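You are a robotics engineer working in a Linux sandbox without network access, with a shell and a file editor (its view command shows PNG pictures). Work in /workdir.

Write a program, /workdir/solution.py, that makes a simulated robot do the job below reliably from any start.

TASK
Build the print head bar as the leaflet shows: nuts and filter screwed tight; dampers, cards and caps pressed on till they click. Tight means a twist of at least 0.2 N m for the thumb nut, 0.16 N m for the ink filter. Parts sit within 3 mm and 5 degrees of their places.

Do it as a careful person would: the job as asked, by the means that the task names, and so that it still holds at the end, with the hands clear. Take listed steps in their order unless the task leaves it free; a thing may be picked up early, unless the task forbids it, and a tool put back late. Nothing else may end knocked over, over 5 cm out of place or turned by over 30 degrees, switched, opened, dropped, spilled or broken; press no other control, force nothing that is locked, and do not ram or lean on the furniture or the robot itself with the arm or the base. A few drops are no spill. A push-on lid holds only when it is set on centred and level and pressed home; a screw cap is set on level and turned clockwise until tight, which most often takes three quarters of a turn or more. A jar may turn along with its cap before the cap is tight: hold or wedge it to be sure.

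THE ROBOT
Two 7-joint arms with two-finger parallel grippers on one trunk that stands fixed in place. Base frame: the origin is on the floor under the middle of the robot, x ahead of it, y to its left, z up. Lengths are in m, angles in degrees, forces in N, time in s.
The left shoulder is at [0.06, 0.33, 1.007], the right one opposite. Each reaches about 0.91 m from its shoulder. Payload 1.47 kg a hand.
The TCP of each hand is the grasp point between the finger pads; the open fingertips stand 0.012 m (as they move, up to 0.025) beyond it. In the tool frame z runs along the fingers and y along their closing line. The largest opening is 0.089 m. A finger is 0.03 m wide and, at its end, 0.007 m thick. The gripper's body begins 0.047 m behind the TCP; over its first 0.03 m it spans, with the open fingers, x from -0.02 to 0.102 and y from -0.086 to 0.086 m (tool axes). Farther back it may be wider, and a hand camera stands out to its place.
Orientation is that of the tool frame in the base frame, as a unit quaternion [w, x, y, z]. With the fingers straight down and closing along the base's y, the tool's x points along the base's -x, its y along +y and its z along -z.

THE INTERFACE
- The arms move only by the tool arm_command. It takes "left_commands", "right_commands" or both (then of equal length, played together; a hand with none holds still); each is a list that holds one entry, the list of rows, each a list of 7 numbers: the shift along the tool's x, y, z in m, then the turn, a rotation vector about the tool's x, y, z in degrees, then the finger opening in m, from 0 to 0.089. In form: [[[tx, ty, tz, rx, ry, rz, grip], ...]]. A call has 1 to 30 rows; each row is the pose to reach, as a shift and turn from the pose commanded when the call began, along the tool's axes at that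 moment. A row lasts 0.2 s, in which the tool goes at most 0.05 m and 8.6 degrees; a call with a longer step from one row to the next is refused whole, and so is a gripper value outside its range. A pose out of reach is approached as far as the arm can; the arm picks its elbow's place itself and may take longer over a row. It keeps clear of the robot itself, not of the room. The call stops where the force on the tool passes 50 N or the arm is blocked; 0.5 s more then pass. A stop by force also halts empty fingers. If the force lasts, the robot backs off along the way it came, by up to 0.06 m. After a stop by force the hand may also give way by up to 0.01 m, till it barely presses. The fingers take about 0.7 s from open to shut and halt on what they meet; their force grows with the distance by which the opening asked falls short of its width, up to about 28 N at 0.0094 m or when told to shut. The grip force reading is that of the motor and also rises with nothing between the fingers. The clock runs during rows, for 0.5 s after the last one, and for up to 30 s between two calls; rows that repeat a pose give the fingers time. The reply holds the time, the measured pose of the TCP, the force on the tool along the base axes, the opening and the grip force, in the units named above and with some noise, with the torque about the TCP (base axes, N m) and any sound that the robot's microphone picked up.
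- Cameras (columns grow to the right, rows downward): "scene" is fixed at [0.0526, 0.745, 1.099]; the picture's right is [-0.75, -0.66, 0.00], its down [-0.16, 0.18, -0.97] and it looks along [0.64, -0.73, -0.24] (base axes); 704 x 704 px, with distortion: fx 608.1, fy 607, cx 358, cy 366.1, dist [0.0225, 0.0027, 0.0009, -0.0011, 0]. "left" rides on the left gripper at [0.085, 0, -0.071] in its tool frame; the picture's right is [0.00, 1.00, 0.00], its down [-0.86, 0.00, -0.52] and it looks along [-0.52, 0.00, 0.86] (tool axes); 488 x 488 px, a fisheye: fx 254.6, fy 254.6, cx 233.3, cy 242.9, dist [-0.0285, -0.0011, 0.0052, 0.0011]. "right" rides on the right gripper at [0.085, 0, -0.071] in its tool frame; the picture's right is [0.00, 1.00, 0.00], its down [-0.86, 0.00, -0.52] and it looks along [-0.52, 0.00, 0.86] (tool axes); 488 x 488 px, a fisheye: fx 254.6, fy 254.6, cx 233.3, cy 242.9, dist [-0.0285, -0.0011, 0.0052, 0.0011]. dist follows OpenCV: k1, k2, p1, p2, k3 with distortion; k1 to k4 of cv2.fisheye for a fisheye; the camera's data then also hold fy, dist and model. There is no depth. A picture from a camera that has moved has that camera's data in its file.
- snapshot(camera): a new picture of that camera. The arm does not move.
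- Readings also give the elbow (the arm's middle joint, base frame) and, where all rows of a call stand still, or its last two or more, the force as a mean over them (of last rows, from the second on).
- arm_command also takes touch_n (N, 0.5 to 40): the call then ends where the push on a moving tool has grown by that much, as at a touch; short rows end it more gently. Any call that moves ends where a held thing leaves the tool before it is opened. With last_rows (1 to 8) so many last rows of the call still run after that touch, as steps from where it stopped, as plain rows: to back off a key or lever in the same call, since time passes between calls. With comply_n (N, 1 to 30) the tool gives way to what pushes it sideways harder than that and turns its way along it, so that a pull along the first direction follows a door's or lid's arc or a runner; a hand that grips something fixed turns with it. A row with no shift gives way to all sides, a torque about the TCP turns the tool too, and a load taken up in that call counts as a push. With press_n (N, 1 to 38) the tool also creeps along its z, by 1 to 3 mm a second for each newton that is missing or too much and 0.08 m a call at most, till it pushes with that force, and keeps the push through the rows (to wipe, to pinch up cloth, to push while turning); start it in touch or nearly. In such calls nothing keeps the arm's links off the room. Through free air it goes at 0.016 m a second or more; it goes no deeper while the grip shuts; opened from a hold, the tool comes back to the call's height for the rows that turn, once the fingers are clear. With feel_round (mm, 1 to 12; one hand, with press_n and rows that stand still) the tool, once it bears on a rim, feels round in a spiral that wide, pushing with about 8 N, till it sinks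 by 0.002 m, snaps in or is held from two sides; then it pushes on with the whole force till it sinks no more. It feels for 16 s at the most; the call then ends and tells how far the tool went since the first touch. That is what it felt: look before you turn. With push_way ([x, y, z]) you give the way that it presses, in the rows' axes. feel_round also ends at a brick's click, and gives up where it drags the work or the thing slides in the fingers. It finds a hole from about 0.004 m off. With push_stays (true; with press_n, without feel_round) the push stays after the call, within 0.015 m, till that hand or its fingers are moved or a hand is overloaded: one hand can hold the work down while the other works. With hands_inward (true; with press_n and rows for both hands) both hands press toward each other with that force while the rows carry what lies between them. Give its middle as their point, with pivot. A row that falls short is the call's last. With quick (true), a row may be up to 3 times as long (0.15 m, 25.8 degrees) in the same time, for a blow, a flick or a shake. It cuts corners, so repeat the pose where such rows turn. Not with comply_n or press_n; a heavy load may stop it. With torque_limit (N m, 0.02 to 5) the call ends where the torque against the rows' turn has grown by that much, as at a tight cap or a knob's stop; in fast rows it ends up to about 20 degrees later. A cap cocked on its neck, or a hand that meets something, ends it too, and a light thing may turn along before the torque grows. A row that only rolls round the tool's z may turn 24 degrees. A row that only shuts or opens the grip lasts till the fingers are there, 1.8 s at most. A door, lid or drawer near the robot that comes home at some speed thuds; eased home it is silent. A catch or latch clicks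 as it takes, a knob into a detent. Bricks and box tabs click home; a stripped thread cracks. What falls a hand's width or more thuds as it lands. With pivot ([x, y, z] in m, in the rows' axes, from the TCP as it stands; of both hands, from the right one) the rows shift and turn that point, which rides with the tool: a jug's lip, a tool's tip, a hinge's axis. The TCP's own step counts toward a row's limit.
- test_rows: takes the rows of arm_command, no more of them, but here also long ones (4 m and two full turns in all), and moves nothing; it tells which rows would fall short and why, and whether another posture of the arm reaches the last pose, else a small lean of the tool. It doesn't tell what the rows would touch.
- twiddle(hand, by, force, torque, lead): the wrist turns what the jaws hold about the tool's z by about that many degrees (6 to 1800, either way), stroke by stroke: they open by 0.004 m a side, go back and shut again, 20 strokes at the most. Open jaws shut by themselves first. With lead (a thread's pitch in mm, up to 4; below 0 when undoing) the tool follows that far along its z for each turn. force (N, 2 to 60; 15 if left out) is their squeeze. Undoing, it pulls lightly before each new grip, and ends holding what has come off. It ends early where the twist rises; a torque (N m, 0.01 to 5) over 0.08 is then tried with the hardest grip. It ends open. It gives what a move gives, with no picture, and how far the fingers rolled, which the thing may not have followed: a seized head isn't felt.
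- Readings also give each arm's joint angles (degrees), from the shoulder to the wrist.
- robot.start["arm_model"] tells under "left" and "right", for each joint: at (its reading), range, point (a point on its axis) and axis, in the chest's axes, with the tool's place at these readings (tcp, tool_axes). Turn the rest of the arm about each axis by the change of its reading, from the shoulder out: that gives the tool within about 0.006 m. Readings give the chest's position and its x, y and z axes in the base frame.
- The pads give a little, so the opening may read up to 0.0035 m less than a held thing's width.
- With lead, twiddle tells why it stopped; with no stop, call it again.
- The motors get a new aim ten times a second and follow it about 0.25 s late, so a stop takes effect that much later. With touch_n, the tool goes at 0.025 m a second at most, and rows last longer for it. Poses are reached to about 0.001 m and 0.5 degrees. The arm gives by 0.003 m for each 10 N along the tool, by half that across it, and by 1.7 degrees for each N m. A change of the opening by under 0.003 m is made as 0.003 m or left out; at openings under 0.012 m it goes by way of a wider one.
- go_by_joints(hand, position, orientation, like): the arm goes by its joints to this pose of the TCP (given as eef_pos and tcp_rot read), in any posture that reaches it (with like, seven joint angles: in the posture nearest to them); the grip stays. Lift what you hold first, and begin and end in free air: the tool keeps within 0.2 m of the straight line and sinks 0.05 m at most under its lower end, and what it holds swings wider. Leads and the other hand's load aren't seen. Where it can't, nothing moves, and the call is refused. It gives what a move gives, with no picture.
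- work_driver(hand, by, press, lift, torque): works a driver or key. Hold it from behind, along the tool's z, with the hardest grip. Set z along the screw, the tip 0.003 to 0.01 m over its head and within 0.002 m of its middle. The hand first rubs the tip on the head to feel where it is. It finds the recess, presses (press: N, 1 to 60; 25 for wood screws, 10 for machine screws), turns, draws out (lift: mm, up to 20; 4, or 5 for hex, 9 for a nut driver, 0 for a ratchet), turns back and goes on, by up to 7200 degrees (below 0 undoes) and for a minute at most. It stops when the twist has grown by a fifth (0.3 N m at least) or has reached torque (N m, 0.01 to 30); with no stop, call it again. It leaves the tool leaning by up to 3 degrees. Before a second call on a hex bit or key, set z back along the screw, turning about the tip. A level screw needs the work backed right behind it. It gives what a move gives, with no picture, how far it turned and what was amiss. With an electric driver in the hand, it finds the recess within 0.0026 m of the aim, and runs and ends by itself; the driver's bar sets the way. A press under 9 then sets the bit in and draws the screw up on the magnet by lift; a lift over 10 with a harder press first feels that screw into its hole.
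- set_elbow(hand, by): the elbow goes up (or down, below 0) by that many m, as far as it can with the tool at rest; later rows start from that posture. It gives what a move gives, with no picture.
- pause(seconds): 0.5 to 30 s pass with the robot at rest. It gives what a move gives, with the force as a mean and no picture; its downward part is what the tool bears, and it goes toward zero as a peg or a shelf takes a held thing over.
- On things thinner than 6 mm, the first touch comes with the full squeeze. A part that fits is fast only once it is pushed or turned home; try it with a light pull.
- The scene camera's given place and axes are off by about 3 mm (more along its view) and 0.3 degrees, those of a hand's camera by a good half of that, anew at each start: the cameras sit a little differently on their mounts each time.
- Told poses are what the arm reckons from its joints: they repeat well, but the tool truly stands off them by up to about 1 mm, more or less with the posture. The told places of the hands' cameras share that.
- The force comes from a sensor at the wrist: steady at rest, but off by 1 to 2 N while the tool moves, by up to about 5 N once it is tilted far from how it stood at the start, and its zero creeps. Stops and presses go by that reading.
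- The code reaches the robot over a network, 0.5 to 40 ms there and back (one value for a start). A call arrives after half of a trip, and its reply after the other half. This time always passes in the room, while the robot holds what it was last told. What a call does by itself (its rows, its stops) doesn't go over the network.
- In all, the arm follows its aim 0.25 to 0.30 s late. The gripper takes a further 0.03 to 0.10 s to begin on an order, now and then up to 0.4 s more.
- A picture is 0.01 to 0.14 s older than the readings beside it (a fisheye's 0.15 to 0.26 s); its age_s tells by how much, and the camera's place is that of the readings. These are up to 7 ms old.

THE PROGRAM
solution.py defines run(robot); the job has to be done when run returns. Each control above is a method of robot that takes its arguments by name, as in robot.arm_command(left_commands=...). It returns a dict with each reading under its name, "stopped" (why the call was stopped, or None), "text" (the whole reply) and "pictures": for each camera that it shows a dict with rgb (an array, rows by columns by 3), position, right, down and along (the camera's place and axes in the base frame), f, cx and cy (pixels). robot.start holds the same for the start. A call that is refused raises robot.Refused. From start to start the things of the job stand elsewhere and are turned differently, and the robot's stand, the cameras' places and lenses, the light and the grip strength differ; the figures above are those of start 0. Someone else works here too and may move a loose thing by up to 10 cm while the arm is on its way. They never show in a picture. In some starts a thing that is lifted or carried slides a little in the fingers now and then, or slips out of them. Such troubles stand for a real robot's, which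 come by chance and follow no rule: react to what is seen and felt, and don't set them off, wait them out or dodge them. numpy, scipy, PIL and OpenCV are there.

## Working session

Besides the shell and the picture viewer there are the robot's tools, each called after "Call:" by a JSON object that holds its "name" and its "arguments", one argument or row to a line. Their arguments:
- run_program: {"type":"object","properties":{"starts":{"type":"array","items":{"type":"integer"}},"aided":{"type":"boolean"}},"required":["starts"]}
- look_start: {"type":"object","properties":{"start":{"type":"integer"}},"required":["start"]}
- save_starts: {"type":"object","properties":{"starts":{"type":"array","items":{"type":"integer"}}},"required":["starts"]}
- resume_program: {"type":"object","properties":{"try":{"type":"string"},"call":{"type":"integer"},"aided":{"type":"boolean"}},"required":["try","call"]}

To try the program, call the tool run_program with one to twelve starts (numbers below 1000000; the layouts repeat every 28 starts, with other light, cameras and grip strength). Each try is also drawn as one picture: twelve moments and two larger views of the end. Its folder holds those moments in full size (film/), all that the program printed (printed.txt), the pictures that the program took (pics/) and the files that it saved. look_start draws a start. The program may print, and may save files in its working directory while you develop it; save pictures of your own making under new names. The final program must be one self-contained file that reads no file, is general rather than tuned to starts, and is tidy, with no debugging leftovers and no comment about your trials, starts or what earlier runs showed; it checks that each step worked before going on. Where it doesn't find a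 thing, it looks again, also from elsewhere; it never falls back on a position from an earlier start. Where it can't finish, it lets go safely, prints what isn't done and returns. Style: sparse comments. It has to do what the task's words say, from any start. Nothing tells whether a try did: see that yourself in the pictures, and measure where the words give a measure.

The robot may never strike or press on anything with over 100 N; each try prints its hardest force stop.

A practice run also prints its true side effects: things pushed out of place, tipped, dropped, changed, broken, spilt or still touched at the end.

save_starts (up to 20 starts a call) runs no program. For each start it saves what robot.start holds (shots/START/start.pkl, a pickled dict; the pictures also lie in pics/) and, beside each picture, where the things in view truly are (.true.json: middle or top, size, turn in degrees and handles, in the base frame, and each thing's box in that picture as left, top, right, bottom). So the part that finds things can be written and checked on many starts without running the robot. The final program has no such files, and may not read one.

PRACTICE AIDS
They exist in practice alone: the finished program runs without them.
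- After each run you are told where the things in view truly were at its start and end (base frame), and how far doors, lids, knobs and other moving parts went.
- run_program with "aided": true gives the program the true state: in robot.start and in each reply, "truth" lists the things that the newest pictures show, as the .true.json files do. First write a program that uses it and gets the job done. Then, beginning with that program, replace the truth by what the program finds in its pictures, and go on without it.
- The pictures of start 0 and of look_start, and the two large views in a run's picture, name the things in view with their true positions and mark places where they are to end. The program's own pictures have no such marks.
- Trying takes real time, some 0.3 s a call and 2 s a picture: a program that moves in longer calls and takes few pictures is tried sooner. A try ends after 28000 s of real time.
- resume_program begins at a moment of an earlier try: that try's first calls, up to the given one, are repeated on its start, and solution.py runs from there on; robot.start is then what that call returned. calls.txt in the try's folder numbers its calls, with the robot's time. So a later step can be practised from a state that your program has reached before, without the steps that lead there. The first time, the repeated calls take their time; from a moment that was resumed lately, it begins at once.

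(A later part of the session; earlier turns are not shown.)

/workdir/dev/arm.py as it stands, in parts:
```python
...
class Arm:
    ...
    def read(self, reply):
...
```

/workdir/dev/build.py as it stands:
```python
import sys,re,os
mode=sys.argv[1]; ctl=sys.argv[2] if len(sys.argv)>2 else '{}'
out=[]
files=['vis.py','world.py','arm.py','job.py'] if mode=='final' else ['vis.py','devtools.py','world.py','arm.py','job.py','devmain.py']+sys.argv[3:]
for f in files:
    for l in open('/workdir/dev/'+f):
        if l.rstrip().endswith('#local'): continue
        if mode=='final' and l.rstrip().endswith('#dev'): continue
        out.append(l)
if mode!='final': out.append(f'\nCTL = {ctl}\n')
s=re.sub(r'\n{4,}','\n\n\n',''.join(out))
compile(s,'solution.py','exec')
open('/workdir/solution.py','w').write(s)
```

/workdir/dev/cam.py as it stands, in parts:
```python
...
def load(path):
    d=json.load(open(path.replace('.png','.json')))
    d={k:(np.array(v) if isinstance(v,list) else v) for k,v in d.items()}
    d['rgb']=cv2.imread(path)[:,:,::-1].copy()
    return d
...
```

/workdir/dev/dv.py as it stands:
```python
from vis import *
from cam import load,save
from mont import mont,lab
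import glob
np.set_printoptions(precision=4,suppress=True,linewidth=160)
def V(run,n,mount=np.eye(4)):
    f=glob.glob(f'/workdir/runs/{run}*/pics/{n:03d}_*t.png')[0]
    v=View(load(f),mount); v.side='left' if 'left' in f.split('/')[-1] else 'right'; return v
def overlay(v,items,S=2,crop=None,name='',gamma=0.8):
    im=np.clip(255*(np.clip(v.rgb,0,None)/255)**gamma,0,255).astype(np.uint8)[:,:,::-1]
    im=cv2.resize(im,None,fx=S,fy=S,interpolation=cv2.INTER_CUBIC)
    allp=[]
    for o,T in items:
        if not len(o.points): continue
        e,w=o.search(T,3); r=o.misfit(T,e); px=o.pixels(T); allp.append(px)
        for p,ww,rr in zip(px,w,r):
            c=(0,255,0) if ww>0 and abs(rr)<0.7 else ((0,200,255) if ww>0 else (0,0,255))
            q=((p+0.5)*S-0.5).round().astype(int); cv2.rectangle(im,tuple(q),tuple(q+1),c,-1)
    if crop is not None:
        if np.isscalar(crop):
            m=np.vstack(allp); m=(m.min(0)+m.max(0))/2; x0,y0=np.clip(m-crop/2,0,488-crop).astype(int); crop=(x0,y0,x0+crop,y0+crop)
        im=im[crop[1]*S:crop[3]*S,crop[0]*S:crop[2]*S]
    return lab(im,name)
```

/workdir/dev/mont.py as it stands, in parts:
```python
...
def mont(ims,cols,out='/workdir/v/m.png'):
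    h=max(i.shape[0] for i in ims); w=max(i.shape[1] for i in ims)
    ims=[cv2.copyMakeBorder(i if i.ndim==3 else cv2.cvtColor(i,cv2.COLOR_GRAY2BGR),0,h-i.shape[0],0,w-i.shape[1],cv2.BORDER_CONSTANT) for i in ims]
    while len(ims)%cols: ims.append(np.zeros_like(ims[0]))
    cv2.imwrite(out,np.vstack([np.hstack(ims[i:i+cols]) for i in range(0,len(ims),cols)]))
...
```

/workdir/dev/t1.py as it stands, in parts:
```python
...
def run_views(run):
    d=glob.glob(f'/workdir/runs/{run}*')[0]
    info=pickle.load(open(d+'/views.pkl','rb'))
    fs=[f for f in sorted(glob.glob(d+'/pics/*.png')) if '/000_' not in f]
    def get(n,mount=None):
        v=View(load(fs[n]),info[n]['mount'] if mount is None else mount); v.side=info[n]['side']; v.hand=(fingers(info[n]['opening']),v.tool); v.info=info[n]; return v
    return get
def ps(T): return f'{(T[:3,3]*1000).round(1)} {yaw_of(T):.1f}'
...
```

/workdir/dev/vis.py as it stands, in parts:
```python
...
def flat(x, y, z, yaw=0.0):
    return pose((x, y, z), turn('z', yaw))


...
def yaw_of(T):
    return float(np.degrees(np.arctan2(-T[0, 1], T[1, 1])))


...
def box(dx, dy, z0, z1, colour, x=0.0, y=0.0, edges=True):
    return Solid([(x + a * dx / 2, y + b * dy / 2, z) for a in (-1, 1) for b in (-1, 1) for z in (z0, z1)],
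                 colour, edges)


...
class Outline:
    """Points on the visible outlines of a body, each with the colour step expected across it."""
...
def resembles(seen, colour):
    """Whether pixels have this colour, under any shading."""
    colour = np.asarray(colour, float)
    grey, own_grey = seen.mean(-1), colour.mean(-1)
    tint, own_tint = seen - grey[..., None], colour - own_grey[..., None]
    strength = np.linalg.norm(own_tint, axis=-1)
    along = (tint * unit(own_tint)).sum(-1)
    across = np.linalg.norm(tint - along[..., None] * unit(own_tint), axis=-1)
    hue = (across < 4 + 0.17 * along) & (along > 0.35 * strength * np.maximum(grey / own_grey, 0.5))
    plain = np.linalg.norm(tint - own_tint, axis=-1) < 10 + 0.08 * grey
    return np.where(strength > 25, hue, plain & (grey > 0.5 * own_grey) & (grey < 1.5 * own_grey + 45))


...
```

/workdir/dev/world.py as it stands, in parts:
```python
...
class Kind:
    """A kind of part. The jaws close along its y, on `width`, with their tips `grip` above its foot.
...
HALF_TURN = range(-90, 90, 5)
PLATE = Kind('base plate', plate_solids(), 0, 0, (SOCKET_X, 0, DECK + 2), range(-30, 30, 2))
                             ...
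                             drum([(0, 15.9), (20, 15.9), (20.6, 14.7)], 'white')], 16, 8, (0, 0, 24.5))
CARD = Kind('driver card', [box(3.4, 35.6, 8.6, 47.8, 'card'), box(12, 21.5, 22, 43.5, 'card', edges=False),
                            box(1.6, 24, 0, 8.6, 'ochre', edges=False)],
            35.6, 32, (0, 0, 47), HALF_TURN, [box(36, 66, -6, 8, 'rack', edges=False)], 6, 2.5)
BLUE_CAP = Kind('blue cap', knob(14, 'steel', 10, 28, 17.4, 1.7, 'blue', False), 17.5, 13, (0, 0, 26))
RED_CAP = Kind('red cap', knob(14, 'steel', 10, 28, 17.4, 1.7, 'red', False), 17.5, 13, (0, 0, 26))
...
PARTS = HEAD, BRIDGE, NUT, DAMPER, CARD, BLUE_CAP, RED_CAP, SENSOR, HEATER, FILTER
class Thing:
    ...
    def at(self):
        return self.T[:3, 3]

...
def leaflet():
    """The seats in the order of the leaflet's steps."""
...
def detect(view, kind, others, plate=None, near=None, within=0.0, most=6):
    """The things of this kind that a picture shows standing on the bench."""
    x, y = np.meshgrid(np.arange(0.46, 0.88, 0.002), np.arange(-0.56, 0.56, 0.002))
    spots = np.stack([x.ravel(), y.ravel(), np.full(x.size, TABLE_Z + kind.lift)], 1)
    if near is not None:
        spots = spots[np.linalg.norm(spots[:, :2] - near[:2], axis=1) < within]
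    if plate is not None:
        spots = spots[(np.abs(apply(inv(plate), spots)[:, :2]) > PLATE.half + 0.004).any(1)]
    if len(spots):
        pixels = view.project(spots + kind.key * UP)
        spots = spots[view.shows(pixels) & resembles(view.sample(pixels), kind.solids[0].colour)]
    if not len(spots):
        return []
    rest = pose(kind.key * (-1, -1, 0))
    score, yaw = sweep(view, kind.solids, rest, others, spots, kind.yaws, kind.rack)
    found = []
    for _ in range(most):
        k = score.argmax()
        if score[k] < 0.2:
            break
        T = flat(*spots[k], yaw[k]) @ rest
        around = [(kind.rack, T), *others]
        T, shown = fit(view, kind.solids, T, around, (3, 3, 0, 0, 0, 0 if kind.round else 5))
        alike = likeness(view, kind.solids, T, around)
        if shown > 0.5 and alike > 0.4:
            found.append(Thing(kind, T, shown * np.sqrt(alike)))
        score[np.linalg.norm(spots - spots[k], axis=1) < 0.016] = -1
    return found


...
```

View /workdir/v/m.png

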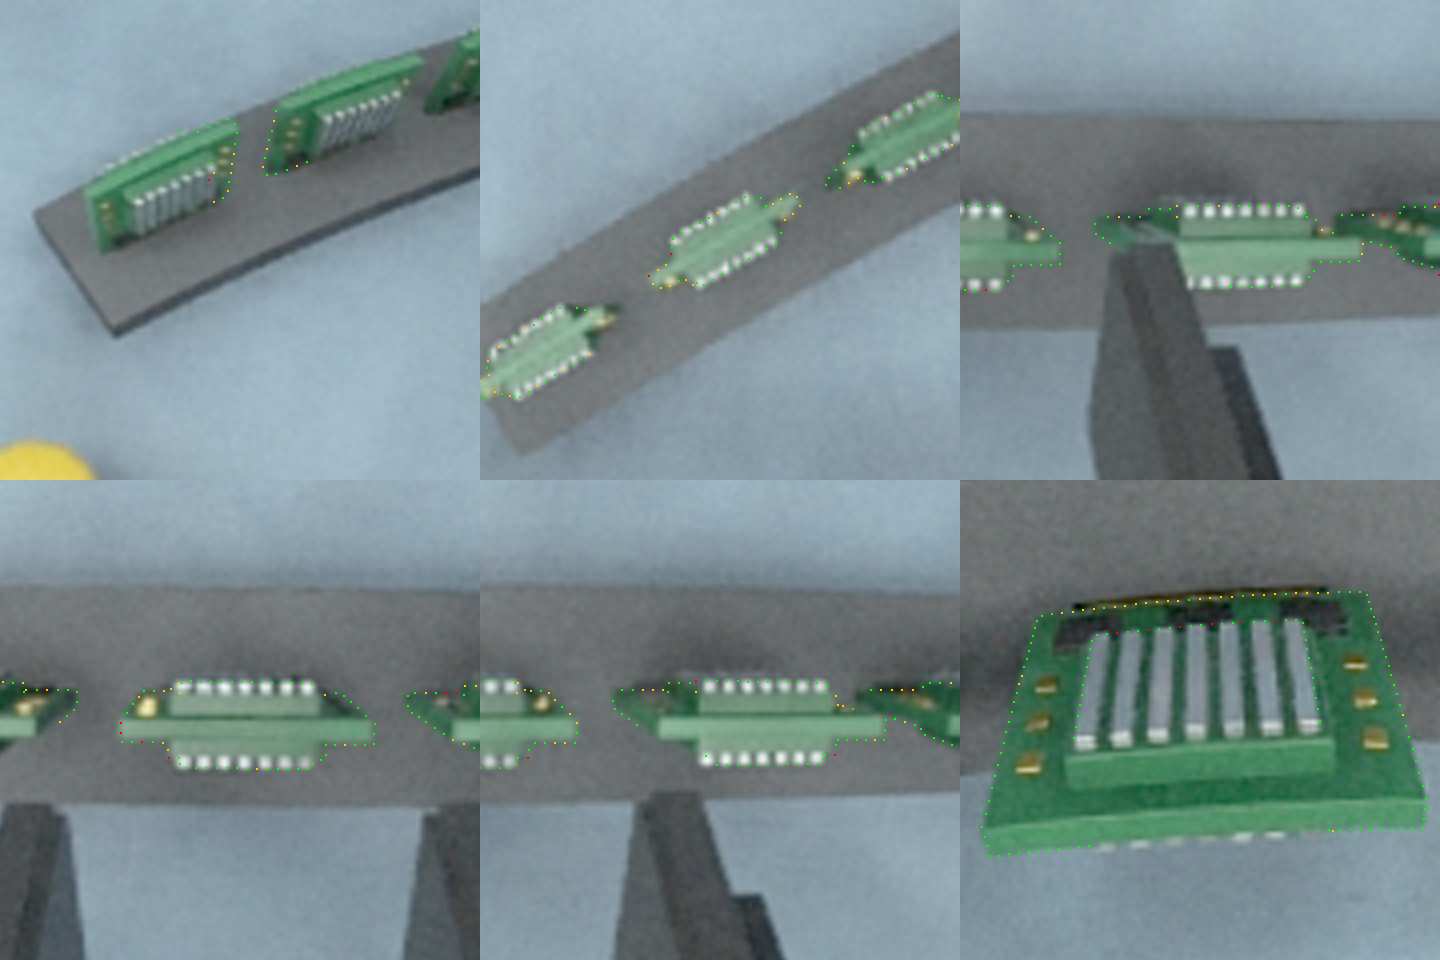

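```bash
cd /workdir/dev; python3 - <<'E'
s=open('world.py').read()
i=s.index("CARD = Kind("); j=s.index("BLUE_CAP = ")
s=s[:i]+'''CARD = Kind('driver card', [box(3.1, 35.8, 8.4, 47.6, 'card'), box(9.2, 22.5, 22, 43, 'card'),
                            box(12.1, 19.7, 24, 42.6, 'steel'), box(1.6, 24, 0, 8.4, 'ochre', edges=False)],
            36.3, 32, (0, 0, 47), HALF_TURN, [box(36, 66, -6, 8, 'rack', edges=False)], 6, 2.5)
'''+s[j:]
s=s.replace("        if shown > 0.5 and alike > 0.4:\n            found.append(Thing(kind, T, shown * np.sqrt(alike)))","        found.append(Thing(kind, T, shown * np.sqrt(alike)))\n        found[-1].parts = shown, alike, score[k]  #dev")
open('world.py','w').write(s)
s=open('vis.py').read()
s=s.replace("""    hue = (across < 4 + 0.17 * along) & (along > 0.35 * strength * np.maximum(grey / own_grey, 0.5))
""","""    glare = np.clip((seen.max(-1) - 215) / 40, 0, 1)
    hue = (across < 4 + (0.17 + 0.2 * glare) * along) & (along > 0.35 * strength * np.clip(grey / own_grey, 0.5, 1))
""")
open('vis.py','w').write(s)
E
cat > ev.py <<'E'
# ev.py RUN... : detection quality on the pictures that were scanned
from t1 import *
import sys,collections,re
from multiprocessing import Pool
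def one(a):
    run,n,P,filled=a; v=run_views(run)(n); seats=leaflet()
    around=[v.hand,(PLATE.solids,P)]+[(s.kind.solids,P@s.T) for s,f in zip(seats,filled) if f]
    return [(n,k.name,t.at,yaw_of(t.T),t.quality,t.parts) for k in PARTS for t in detect(v,k,around,P)]
if __name__=='__main__':
  for run in sys.argv[1:]:
    d=glob.glob(f'/workdir/runs/{run}*')[0]; info=pickle.load(open(d+'/views.pkl','rb')); st=pickle.load(open(d+'/states.pkl','rb'))
    jobs=[]
    for i in info:
        if any(t=='scan' for t,_ in i.get('marks',[])):
            s=st[max([c for c in st if c<=i['call']],default=min(st))]; jobs.append((run,i['n'],s['plate'],s['filled']))
    res=sum(Pool(2).map(one,jobs),[]); pickle.dump(res,open(f'/tmp/ev_{run}.pkl','wb'))
    groups=[]
    for r in sorted(res,key=lambda r:-r[4]):
        if r[4]<0.35: break
        for g in groups:
            if g[0][1]==r[1] and np.linalg.norm(g[0][2]-r[2])<0.006: g.append(r); break
        else: groups.append([r])
    for g in sorted(groups,key=lambda g:g[0][1]):
        if g[0][4]<0.48: continue
        q=np.array([r[4] for r in g]); at=np.array([r[2] for r in g])*1000
        print(f"{g[0][1]:13s}{np.median(at,0)[:2].round(1)} sd{at.std(0)[:2].round(1)} n={len(g)} q={q.max():.2f}/{np.median(q):.2f}/{q.min():.2f} best pic {g[0][0]} {np.round(g[0][5],2)} low:",[(r[0],round(r[4],2)) for r in g if r[4]<.5][:4] if len(g)>3 else '')
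E
time python3 ev.py 014_start2 | sed 's/np.float64//g'; python3 - <<'E'
from t1 import *
v=run_views('014_start0')(0); print([(ps(t.T),t.parts) for t in detect(v,PLATE,[v.hand],most=1)])
E
```

```text
blue cap     [ 631.8 -395.3] sd[0.6 0.4] n=22 q=1.00/0.93/0.86 best pic 167 [1.   1.   0.48] low: []
clamp bridge [523.4 -38.3] sd[1.2 2.4] n=13 q=0.91/0.69/0.60 best pic 47 [0.93 0.96 0.49] low: []
clamp bridge [523.3 -52.7] sd[0.9 2.1] n=8 q=0.81/0.50/0.41 best pic 40 [0.83 0.94 0.45] low: [(43, (0.46)), (2, (0.45)), (45, (0.43)), (3, (0.41))]
clamp bridge [523.4 -20.1] sd[1.  2.3] n=11 q=0.74/0.48/0.41 best pic 40 [0.76 0.97 0.51] low: [(4, (0.48)), (2, (0.48)), (3, (0.47)), (45, (0.46))]
clamp bridge [523.8  -2.7] sd[0.9 1.4] n=6 q=0.69/0.53/0.42 best pic 10 [0.75 0.84 0.31] low: [(44, (0.48)), (9, (0.43)), (4, (0.42))]
clamp bridge [ 681.6 -164. ] sd[0. 0.] n=1 q=0.65/0.65/0.65 best pic 79 [0.86 0.58 0.43] low: 
clamp bridge [523.4  15.7] sd[0.4 1.3] n=3 q=0.58/0.54/0.48 best pic 47 [0.59 0.96 0.44] low: 
clamp bridge [525.4 -57.9] sd[1.9 0.1] n=3 q=0.54/0.52/0.43 best pic 46 [0.62 0.76 0.3 ] low: 
clamp bridge [523.4 -67.8] sd[0.7 1.6] n=3 q=0.53/0.51/0.41 best pic 44 [0.63 0.72 0.34] low: 
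clamp bridge [523.   33.6] sd[1.6 2.5] n=3 q=0.53/0.52/0.42 best pic 40 [0.55 0.95 0.48] low: 
clamp bridge [523.8 -26.1] sd[1.9 0.1] n=2 q=0.53/0.49/0.45 best pic 46 [0.62 0.73 0.26] low: 
clamp bridge [523.6 -82.9] sd[0.4 1. ] n=2 q=0.52/0.52/0.51 best pic 44 [0.61 0.72 0.3 ] low: 
driver card  [ 736.8 -307.3] sd[2.5 1. ] n=25 q=0.71/0.52/0.35 best pic 140 [0.75 0.88 0.37] low: [(129, (0.49)), (46, (0.49)), (45, (0.45)), (3, (0.43))]
driver card  [ 785.5 -389.8] sd[0.5 0.7] n=31 q=0.69/0.54/0.37 best pic 60 [0.76 0.82 0.34] low: [(116, (0.49)), (159, (0.46)), (145, (0.43)), (143, (0.43))]
driver card  [ 761.2 -349.3] sd[0.6 1.1] n=28 q=0.68/0.45/0.35 best pic 164 [0.72 0.88 0.32] low: [(142, (0.5)), (159, (0.49)), (140, (0.48)), (78, (0.48))]
driver card  [ 712.1 -266.3] sd[0.4 0.4] n=33 q=0.66/0.48/0.39 best pic 72 [0.71 0.85 0.33] low: [(143, (0.5)), (124, (0.5)), (136, (0.49)), (129, (0.48))]
ink damper   [707.2 164.7] sd[0.5 0.8] n=17 q=0.84/0.63/0.53 best pic 57 [0.88 0.91 0.51] low: []
ink damper   [606.2 200.7] sd[0.6 0.7] n=24 q=0.84/0.68/0.53 best pic 67 [0.87 0.92 0.62] low: []
ink damper   [522.1 284. ] sd[0.7 0.5] n=26 q=0.77/0.67/0.45 best pic 73 [0.81 0.9  0.46] low: [(87, (0.48)), (91, (0.45))]
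ink damper   [584. 422.] sd[0.7 0.5] n=15 q=0.74/0.68/0.56 best pic 68 [0.8  0.87 0.55] low: []
ink damper   [560.4 118.3] sd[0.2 0.4] n=2 q=0.71/0.68/0.66 best pic 91 [0.75 0.89 0.48] low: 
ink filter   [ 634.5 -238.6] sd[1.1 0.5] n=46 q=0.89/0.77/0.60 best pic 160 [0.91 0.96 0.56] low: []
ink filter   [550.5  -0.5] sd[0. 0.] n=1 q=0.71/0.71/0.71 best pic 202 [0.72 0.97 0.7 ] low: 
ink heater   [ 534.2 -283.5] sd[1.4 0.4] n=23 q=0.90/0.82/0.62 best pic 167 [0.93 0.94 0.6 ] low: []
level sensor [ 530.4 -339.1] sd[0.8 0.4] n=23 q=0.96/0.78/0.61 best pic 183 [0.98 0.96 0.47] low: []
print head   [716.2 226. ] sd[0.6 0.6] n=3 q=0.99/0.98/0.95 best pic 8 [1.   0.99 0.65] low: 
print head   [722.5 291.8] sd[0.5 0.6] n=4 q=0.99/0.98/0.79 best pic 18 [0.99 1.   0.67] low: []
print head   [728.8 357.6] sd[0.5 0.8] n=5 q=0.98/0.95/0.66 best pic 9 [1.   0.96 0.76] low: []
print head   [735.2 423.1] sd[0.4 0.9] n=5 q=0.97/0.91/0.68 best pic 33 [0.97 1.   0.58] low: []
print head   [475.7 202.9] sd[0. 0.] n=1 q=0.55/0.55/0.55 best pic 99 [0.84 0.43 0.6 ] low: 
red cap      [ 680.7 -185. ] sd[1.2 0.9] n=50 q=0.99/0.85/0.81 best pic 175 [1.   0.98 0.75] low: []
thumb nut    [540.6 242.4] sd[0.6 0.7] n=27 q=0.73/0.57/0.49 best pic 162 [0.84 0.76 0.45] low: [(90, (0.49))]
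thumb nut    [528.3 351.5] sd[1.  0.6] n=26 q=0.67/0.58/0.39 best pic 138 [0.8  0.68 0.38] low: [(73, (0.45)), (61, (0.45)), (55, (0.44)), (56, (0.39))]
thumb nut    [ 627.8 -234.1] sd[2.4 1.9] n=21 q=0.62/0.43/0.36 best pic 119 [0.62 1.   0.55] low: [(157, (0.48)), (164, (0.47)), (117, (0.46)), (124, (0.46))]
[('[693.8  -0.7 740. ] -0.1', (0.4759879251093789, 0.6062271062271062, np.float64(0.4601267265002896)))]
real	2m43.002s
user	5m6.257s
sys	0m6.580s
```

```bash
cd /workdir/dev; cat > evs.py <<'E'
# evs.py RUN pic:kind[:k] ... overlays of detections from ev.py
from t1 import *
import sys
run=sys.argv[1]; res=pickle.load(open(f'/tmp/ev_{run}.pkl','rb')); G=run_views(run); K={k.name:k for k in PARTS}; ims=[]
for a in sys.argv[2:]:
    n,name,*k=a.split(':'); r=sorted([r for r in res if r[0]==int(n) and name in r[1]],key=lambda r:-r[4])[int(k[0]) if k else 0]
    v=G(int(n)); T=flat(*r[2],r[3]); kind=K[r[1]]
    ims.append(overlay(v,[(Outline(v,kind.solids,T,[v.hand,(kind.rack,T)],2),T)],4,90,f'{a} {np.round(r[5],2)}',gamma=.7))
mont(ims,4)
E
python3 evs.py 014_start2 56:nut 73:nut 90:nut:1 119:nut 3:card 45:card 116:card 143:card 87:damper:1 99:head 79:bridge 202:filter
```

```text
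Traceback (most recent call last):
  File "/workdir/dev/evs.py", line 6, in <module>
    n,name,*k=a.split(':'); r=sorted([r for r in res if r[0]==int(n) and name in r[1]],key=lambda r:-r[4])[int(k[0]) if k else 0]
                              ~~~~~~~~~~~~~~~~~~~~~~~~~~~~~~~~~~~~~~~~~~~~~~~~~~~~~~~~~~~~~~~~~~~~~~~~~~~~^^^^^^^^^^^^^^^^^^^^^^^
IndexError: list index out of range
```

View /workdir/v/m.png

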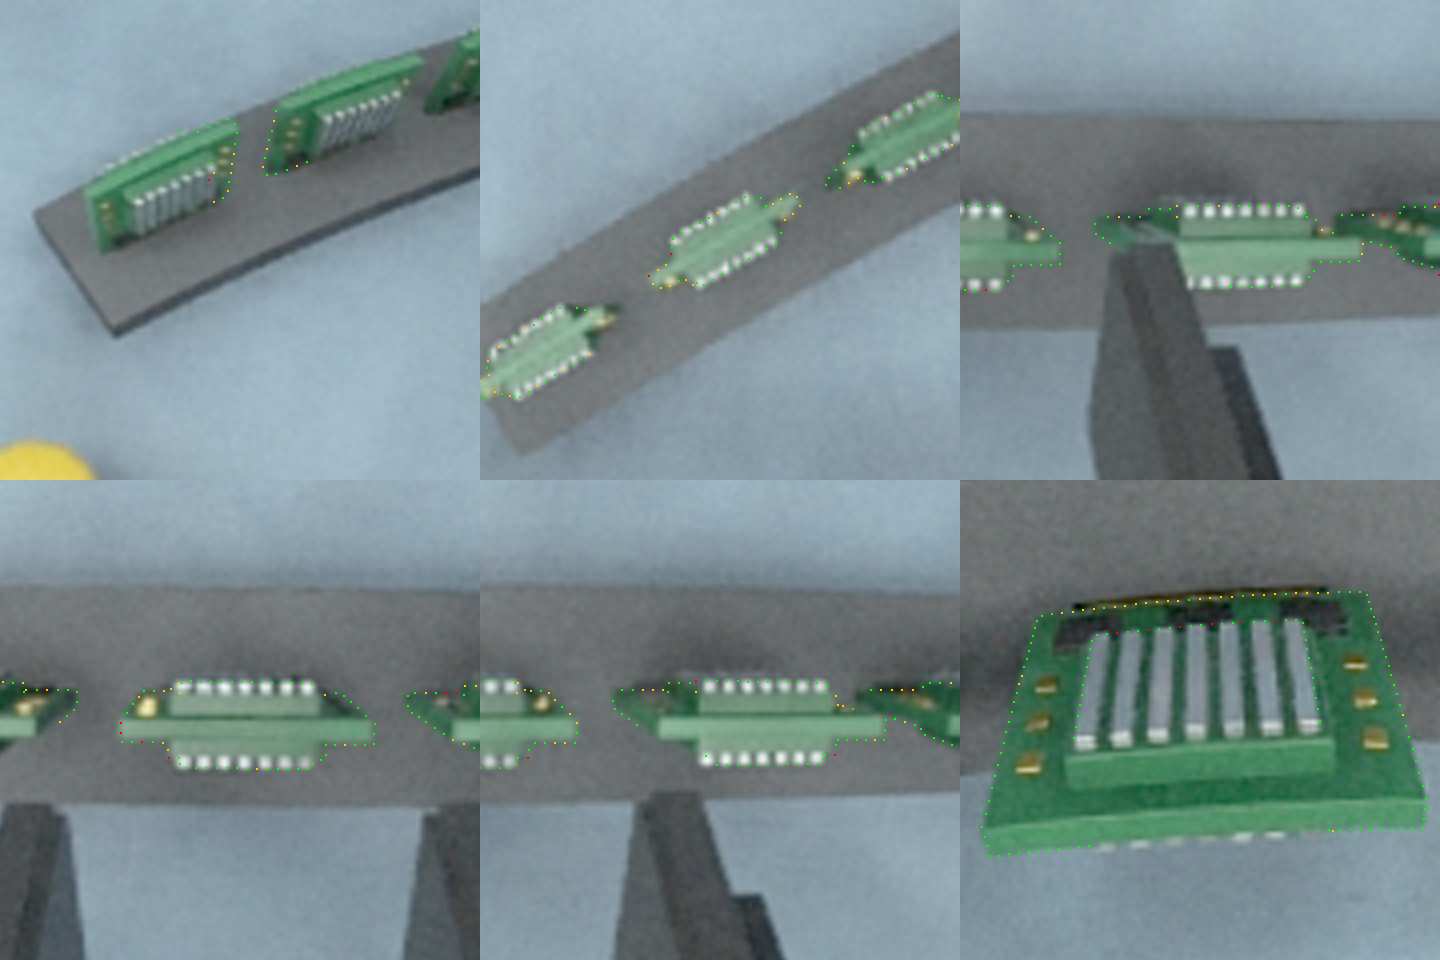

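```bash
cd /workdir/dev; ls -la; wc -l vis.py world.py arm.py job.py devtools.py devmain.py build.py; cat vis.py
```

```text
total 176
drwxr-xr-x 2 agent agent  4096 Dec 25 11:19 .
drwxr-xr-x 8 agent agent  4096 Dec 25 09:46 ..
-rw-r--r-- 1 agent agent  3824 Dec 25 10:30 arm.py
-rw-r--r-- 1 agent agent   594 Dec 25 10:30 build.py
-rw-r--r-- 1 agent agent  2124 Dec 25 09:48 cam.py
-rw-r--r-- 1 agent agent  1710 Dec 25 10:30 devmain.py
-rw-r--r-- 1 agent agent  1579 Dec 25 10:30 devtools.py
-rw-r--r-- 1 agent agent  1176 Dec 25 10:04 dv.py
-rw-r--r-- 1 agent agent  2049 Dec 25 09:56 e1.py
-rw-r--r-- 1 agent agent  1182 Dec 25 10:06 e2.py
-rw-r--r-- 1 agent agent  1315 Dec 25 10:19 e3.py
-rw-r--r-- 1 agent agent  1552 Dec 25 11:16 ev.py
-rw-r--r-- 1 agent agent   551 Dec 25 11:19 evs.py
-rw-r--r-- 1 agent agent  1542 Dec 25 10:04 id1.py
-rw-r--r-- 1 agent agent  5005 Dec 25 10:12 id2.pkl
-rw-r--r-- 1 agent agent  3039 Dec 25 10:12 id2.py
-rw-r--r-- 1 agent agent  2964 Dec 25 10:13 id3.py
-rw-r--r-- 1 agent agent  5453 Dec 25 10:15 id4.py
-rw-r--r-- 1 agent agent 14983 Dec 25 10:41 job.py
-rwxr-xr-x 1 agent agent   395 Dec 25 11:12 lg.sh
-rw-r--r-- 1 agent agent  2745 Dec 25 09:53 lib0.py
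-rw-r--r-- 1 agent agent  1096 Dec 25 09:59 meas.py
-rw-r--r-- 1 agent agent   688 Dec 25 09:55 mont.py
-rw-r--r-- 1 agent agent   808 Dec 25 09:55 o1.py
-rwxr-xr-x 1 agent agent   184 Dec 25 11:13 pc.sh
-rw-r--r-- 1 agent agent   776 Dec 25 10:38 sh.py
-rw-r--r-- 1 agent agent  1243 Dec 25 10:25 t1.py
-rw-r--r-- 1 agent agent   347 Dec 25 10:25 t2.py
-rw-r--r-- 1 agent agent   762 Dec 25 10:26 t3.py
-rw-r--r-- 1 agent agent   918 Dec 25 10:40 t4.py
-rw-r--r-- 1 agent agent   860 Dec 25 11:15 t5.py
-rw-r--r-- 1 agent agent 14716 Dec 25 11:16 vis.py
-rw-r--r-- 1 agent agent 10623 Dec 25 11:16 world.py
  325 vis.py
  200 world.py
   91 arm.py
  307 job.py
   29 devtools.py
   35 devmain.py
   13 build.py
 1000 total
import cv2
import numpy as np
from scipy.spatial import ConvexHull
from scipy.spatial.transform import Rotation

TABLE_Z = 0.74
UP = np.array([0.0, 0.0, 1.0])


# ---------------------------------------------------------------- poses

def pose(p=(0, 0, 0), rot=None):
    T = np.eye(4)
    T[:3, 3] = p
    if rot is not None:
        T[:3, :3] = rot
    return T


def turn(axis, degrees):
    return Rotation.from_euler(axis, degrees, degrees=True).as_matrix()


def flat(x, y, z, yaw=0.0):
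    return pose((x, y, z), turn('z', yaw))


def apply(T, points):
    return np.asarray(points, float) @ T[:3, :3].T + T[:3, 3]


def twist(v):
    """The pose for a shift in m and a rotation vector in radians."""
    return pose(v[:3], Rotation.from_rotvec(v[3:]).as_matrix())


def untwist(T):
    return np.r_[T[:3, 3], Rotation.from_matrix(T[:3, :3]).as_rotvec()]


def unit(v):
    return v / np.maximum(np.linalg.norm(v, axis=-1, keepdims=True), 1e-12)


def yaw_of(T):
    return float(np.degrees(np.arctan2(-T[0, 1], T[1, 1])))


inv = np.linalg.inv


# ---------------------------------------------------------------- shapes (written in mm)

COLOURS = dict(
    table=(110, 140, 158), black=(42, 44, 46), pad=(32, 33, 32), slot=(45, 55, 62), dark=(78, 78, 80),
    steel=(150, 148, 142), white=(185, 185, 178), socket=(225, 225, 212), green=(35, 105, 55),
    card=(22, 70, 38), red=(165, 45, 42), blue=(40, 75, 150), purple=(95, 50, 130),
    orange=(195, 110, 45), yellow=(185, 155, 35), brass=(135, 105, 25), ochre=(95, 70, 25), rack=(70, 72, 76))


class Solid:
    """A convex body of one colour; `edges` tells whether its outline is used for fitting."""

    def __init__(self, corners, colour, edges=True):
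        self.corners = np.asarray(corners, float) / 1000
        self.planes = np.unique(ConvexHull(self.corners).equations.round(7), axis=0)
        self.colour = np.array(COLOURS[colour], float)
        self.edges = edges
        self.middle = self.corners.mean(0)
        self.radius = np.linalg.norm(self.corners - self.middle, axis=1).max()

    def entry(self, origin, rays):
        """How far each ray goes before it enters the solid."""
        out = np.full(len(rays), np.inf)
        to = self.middle - origin
        near = to @ to - (rays @ to) ** 2 < self.radius ** 2
        if near.any():
            slope = rays[near] @ self.planes[:, :3].T
            slope[np.abs(slope) < 1e-9] = 1e-9
            t = -(self.planes[:, :3] @ origin + self.planes[:, 3]) / slope
            first, last = np.where(slope < 0, t, 0).max(1), np.where(slope > 0, t, np.inf).min(1)
            out[near] = np.where((first < last) & (first > 0), first, np.inf)
        return out


def box(dx, dy, z0, z1, colour, x=0.0, y=0.0, edges=True):
    return Solid([(x + a * dx / 2, y + b * dy / 2, z) for a in (-1, 1) for b in (-1, 1) for z in (z0, z1)],
                 colour, edges)


def drum(rings, colour, x=0.0, y=0.0, edges=True):
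    """A round body from (height, diameter) pairs."""
    a = np.arange(24) * np.pi / 12
    return Solid([(x + 0.503 * d * np.cos(t), y + 0.503 * d * np.sin(t), z) for z, d in rings for t in a],
                 colour, edges)


def first_hit(bodies, origin, rays):
    """The solid that each ray meets first (an index into the flat list, -1 for none)."""
    depth, which, k = np.full(len(rays), np.inf), np.full(len(rays), -1), 0
    for solids, T in bodies:
        o, d = (origin - T[:3, 3]) @ T[:3, :3], rays @ T[:3, :3]
        for solid in solids:
            t = solid.entry(o, d)
            which[t < depth] = k
            depth = np.minimum(depth, t)
            k += 1
    return which


# ---------------------------------------------------------------- pictures

MOUNT = pose((0.085, 0, -0.071), np.array([[0, 1, 0], [-0.8565, 0, -0.5162], [-0.5162, 0, 0.8565]]).T)


class View:
    """A picture of a hand camera. `mount` is the camera's true pose in its told pose."""

    def __init__(self, pic, mount=np.eye(4)):
        self.told = pose(pic['position'], np.array([pic['right'], pic['down'], pic['along']]).T)
        self.tool = self.told @ inv(MOUNT)
        self.focal = np.array([pic['f'], pic['fy']])
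        self.centre = np.array([pic['cx'], pic['cy']])
        self.k = pic['dist']
        self.remount(mount)
        self.rgb = np.asarray(pic['rgb'], np.float32)
        self.size = np.array(self.rgb.shape[1::-1])
        self.balance()

    def remount(self, mount):
        self.T = self.told @ mount
        self.origin = self.T[:3, 3]

    def bend(self, angle):
        t = angle * angle
        return 1 + t * (self.k[0] + t * (self.k[1] + t * (self.k[2] + t * self.k[3])))

    def project(self, points):
        q = (points - self.origin) @ self.T[:3, :3]
        r = np.hypot(q[..., 0], q[..., 1]) + 1e-12
        angle = np.arctan2(r, q[..., 2])
        return q[..., :2] * (angle * self.bend(angle) / r)[..., None] * self.focal + self.centre

    def rays(self, pixels):
        q = (np.asarray(pixels, float) - self.centre) / self.focal
        r = np.linalg.norm(q, axis=-1) + 1e-12
        angle = r
        for _ in range(5):
            angle = r / self.bend(angle)
        return np.concatenate([q * (np.sin(angle) / r)[..., None], np.cos(angle)[..., None]], -1) @ self.T[:3, :3].T

    def on_level(self, pixels, z):
        d = self.rays(pixels)
        return self.origin + d * ((z - self.origin[2]) / np.minimum(d[..., 2], -1e-3))[..., None]

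    def shows(self, pixels, margin=6):
        """Inside the lens circle and not behind the gripper's body."""
        u, v = pixels[..., 0], pixels[..., 1]
        return ((u > margin) & (u < self.size[0] - margin) & (v > margin) & (v < 0.78 * self.size[1])
                & (np.linalg.norm(pixels - self.centre, axis=-1) < 0.52 * self.size[0] - margin))

    def sample(self, pixels):
        shape = pixels.shape[:-1]
        at = pixels.reshape(-1, 2).astype(np.float32)
        n = len(at)
        at = np.concatenate([at, np.zeros((-n % 1024, 2), np.float32)]).reshape(-1, 1024, 2)
        out = cv2.remap(self.rgb, at, None, cv2.INTER_LINEAR, borderMode=cv2.BORDER_REPLICATE)
        return out.reshape(-1, 3)[:n].reshape(*shape, 3)

    def balance(self):
        """Scale the colours so that the bench top has its usual one."""
        grid = np.stack(np.meshgrid(*[np.arange(10, s, 8.0) for s in self.size]), -1).reshape(-1, 2)
        at, seen = self.on_level(grid, TABLE_Z), self.sample(grid)
        top = self.shows(grid) & (np.abs(at[:, 0] - 0.70) < 0.2) & (np.abs(at[:, 1]) < 0.55) & (seen.sum(1) > 150)
        if top.sum() > 30:
            blue = (seen[top, 2] - seen[top, 0]) / seen[top].sum(1)
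            bench = seen[top][blue > 0.6 * np.percentile(blue, 90)]
            if len(bench) > 10:
                self.rgb = self.rgb * (COLOURS['table'] / np.median(bench, 0)).astype(np.float32)


class Outline:
    """Points on the visible outlines of a body, each with the colour step expected across it."""

    def __init__(self, view, solids, T, others=(), spacing=3.0):
        self.view = view
        eye = apply(inv(T), view.origin)
        points, tangents, owner = [np.zeros((0, 3))], [np.zeros((0, 3))], []
        self.index = []
        for k, solid in enumerate(solids):
            q = (apply(T, solid.corners) - view.origin)
            ahead = unit(q.mean(0))
            if not solid.edges or (q @ ahead).min() < 0.005:
                continue
            right = unit(np.cross(view.T[:3, 1], ahead))
            plane = q @ np.array([right, np.cross(ahead, right)]).T / (q @ ahead)[:, None]
            ring = ConvexHull(plane).vertices
            path = solid.corners[np.r_[ring, ring[0]]]
            run = np.r_[0, np.cumsum(np.linalg.norm(np.diff(unit(path - eye), axis=0), axis=1))] * view.focal[0]
            n = max(8, int(run[-1] / spacing))
            at = (np.arange(n) + 0.5) * run[-1] / n
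            i = np.searchsorted(run, at) - 1
            share = (at - run[i]) / (run[i + 1] - run[i])
            points.append(path[i] + share[:, None] * (path[i + 1] - path[i]))
            tangents.append(unit(path[i + 1] - path[i]))
            owner += [k] * n
            self.index += [(k, ring[a], ring[(a + 1) % len(ring)], s) for a, s in zip(i, share)]
        points, tangents, owner = np.vstack(points), np.vstack(tangents), np.array(owner, int)
        pixels = view.project(apply(T, points))
        along = unit(view.project(apply(T, points + 1e-4 * tangents)) - pixels)
        normals = along[:, ::-1] * (1, -1)
        bodies = [(solids, T), *others]
        colours = np.array([s.colour for group, _ in bodies for s in group] + [COLOURS['table']])
        hits = first_hit(bodies, view.origin, np.vstack([view.rays(pixels + k * normals) for k in (-1, 1, 2.5)]))
        inner, outer, beyond = hits.reshape(3, -1)
        a, b = colours[owner], colours[outer]
        # the colour mix that tells the two sides apart best, whatever their shading
        spread = 0.09 * (a[:, :, None] * a[:, None] + b[:, :, None] * b[:, None]) + 80 * np.eye(3)
        mix = np.linalg.solve(spread, (a - b)[..., None])[..., 0]
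        keep = (view.shows(pixels) & (inner == owner) & (np.abs(b - colours[beyond]).max(1) < 20)
                & ((mix * (a - b)).sum(1) > 1.5))
        mix[(a.max(1) < 50) & (b.sum(1) > 300)] = -1
        self.points, self.normals, self.owner = points[keep], normals[keep], owner[keep]
        self.mix = mix[keep] / (mix * (a - b))[keep].sum(1, keepdims=True)
        self.index = np.array(self.index).reshape(-1, 4)[keep]

    def pixels(self, T):
        return self.view.project(apply(T, self.points))

    def steps(self, pixels, gap=1.3):
        """The colour step across the outline at these pixels, about 1 where it is as expected."""
        across = self.view.sample(pixels - gap * self.normals) - self.view.sample(pixels + gap * self.normals)
        return (across * self.mix).sum(-1)

    def search(self, T, reach):
        """Where the nearest strong edge lies for each point, and how well it shows."""
        pixels = self.pixels(T)
        offsets = np.arange(-reach, reach + 0.01, 0.5)
        steps = self.steps(pixels + offsets[:, None, None] * self.normals, 1.0)
        peak = (steps[1:-1] >= steps[:-2]) & (steps[1:-1] > steps[2:])
        rank = np.where(peak, steps[1:-1] * (1 - 0.4 * (offsets[1:-1, None] / reach) ** 2), -1)
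        i, n = rank.argmax(0) + 1, np.arange(len(pixels))
        before, top, after = steps[i - 1, n], steps[i, n], steps[i + 1, n]
        shift = offsets[i] + 0.25 * (before - after) / np.minimum(before - 2 * top + after, -1e-6)
        weight = np.where(rank.max(0) > 0.1, np.clip(top / 0.4, 0, 1), 0)
        return pixels + np.where(weight > 0, shift, 0)[:, None] * self.normals, weight

    def misfit(self, T, edges):
        return ((self.pixels(T) - edges) * self.normals).sum(1)


def solve(misfit, weight, x, prior, scale, rounds=4):
    """Robust least squares; `prior` holds each unknown's expected spread about zero."""
    for _ in range(rounds):
        r = misfit(x)
        J = np.stack([(misfit(x + e * 1e-3) - r) / 1e-3 for e in np.diag(prior)], 1)
        w = weight / (1 + (r / scale) ** 2) ** 2 / 1.5 ** 2
        x = x - prior * np.linalg.solve(J.T @ (J * w[:, None]) + np.eye(len(x)), J.T @ (w * r) + x / prior)
    return x


def fit(view, solids, T, others, spread, pivot=(0, 0, 0), reaches=(5, 3, 2)):
    """Refine a body's pose. `spread`: how far it may be off along (mm) and about (degrees) its axes.
    Gives the pose and the share of its outline that shows."""
    prior = np.r_[np.array(spread[:3]) / 1000, np.radians(spread[3:])] + 1e-7
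    before, after = T @ pose(pivot), inv(pose(pivot))
    x = np.zeros(6)
    for reach in reaches:
        outline = Outline(view, solids, T, others)
        if len(outline.points) < 8:
            return T, 0.0
        edges, weight = outline.search(T, reach)
        x = solve(lambda v: outline.misfit(before @ twist(v) @ after, edges), weight, x, prior, reach / 3)
        T = before @ twist(x) @ after
    return T, float(np.mean(weight * (np.abs(outline.misfit(T, edges)) < 1.0)))


def resembles(seen, colour):
    """Whether pixels have this colour, under any shading."""
    colour = np.asarray(colour, float)
    grey, own_grey = seen.mean(-1), colour.mean(-1)
    tint, own_tint = seen - grey[..., None], colour - own_grey[..., None]
    strength = np.linalg.norm(own_tint, axis=-1)
    along = (tint * unit(own_tint)).sum(-1)
    across = np.linalg.norm(tint - along[..., None] * unit(own_tint), axis=-1)
    glare = np.clip((seen.max(-1) - 215) / 40, 0, 1)
    hue = (across < 4 + (0.17 + 0.2 * glare) * along) & (along > 0.35 * strength * np.clip(grey / own_grey, 0.5, 1))
    plain = np.linalg.norm(tint - own_tint, axis=-1) < 10 + 0.08 * grey
    return np.where(strength > 25, hue, plain & (grey > 0.5 * own_grey) & (grey < 1.5 * own_grey + 45))


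def likeness(view, solids, T, others):
    """The share of a body's area that shows in its own colours."""
    corners = view.project(apply(T, np.vstack([s.corners for s in solids])))
    axes = [np.linspace(lo, hi, 24) for lo, hi in zip(corners.min(0), corners.max(0))]
    grid = np.stack(np.meshgrid(*axes), -1).reshape(-1, 2)
    grid = grid[view.shows(grid)]
    if not len(grid):
        return 0.0
    hit = first_hit([(solids, T), *others], view.origin, view.rays(grid))
    own = np.isin(hit, [k for k, s in enumerate(solids) if s.edges])
    if own.sum() < 10:
        return 0.0
    return float(resembles(view.sample(grid[own]), np.array([s.colour for s in solids])[hit[own]]).mean())


def sweep(view, solids, rest, others, spots, yaws, under=()):
    """For each spot on the bench, the best outline score of a body resting there, and its yaw."""
    best, best_yaw = np.full(len(spots), -1.0), np.zeros(len(spots))
    tiles = np.floor(spots[:, :2] / 0.04)
    for tile in np.unique(tiles, axis=0):
        here = np.flatnonzero((tiles == tile).all(1))
        middle = spots[here].mean(0)
        gap = np.clip(0.0017 * view.focal[0] / np.linalg.norm(middle - view.origin), 1.3, 4)
        for k, yaw in enumerate(yaws):
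            if k % 4 == 0:
                T = flat(*middle, np.mean(yaws[k:k + 4])) @ rest
                outline = Outline(view, solids, T, [(under, T), *others], spacing=2 * gap)
            if len(outline.points) < 10:
                continue
            points = apply(flat(0, 0, 0, yaw) @ rest, outline.points)
            score = np.clip(outline.steps(view.project(points + spots[here, None]), gap), -0.3, 0.8).mean(1)
            better = score > best[here]
            best[here[better]], best_yaw[here[better]] = score[better], yaw
    return best, best_yaw
```

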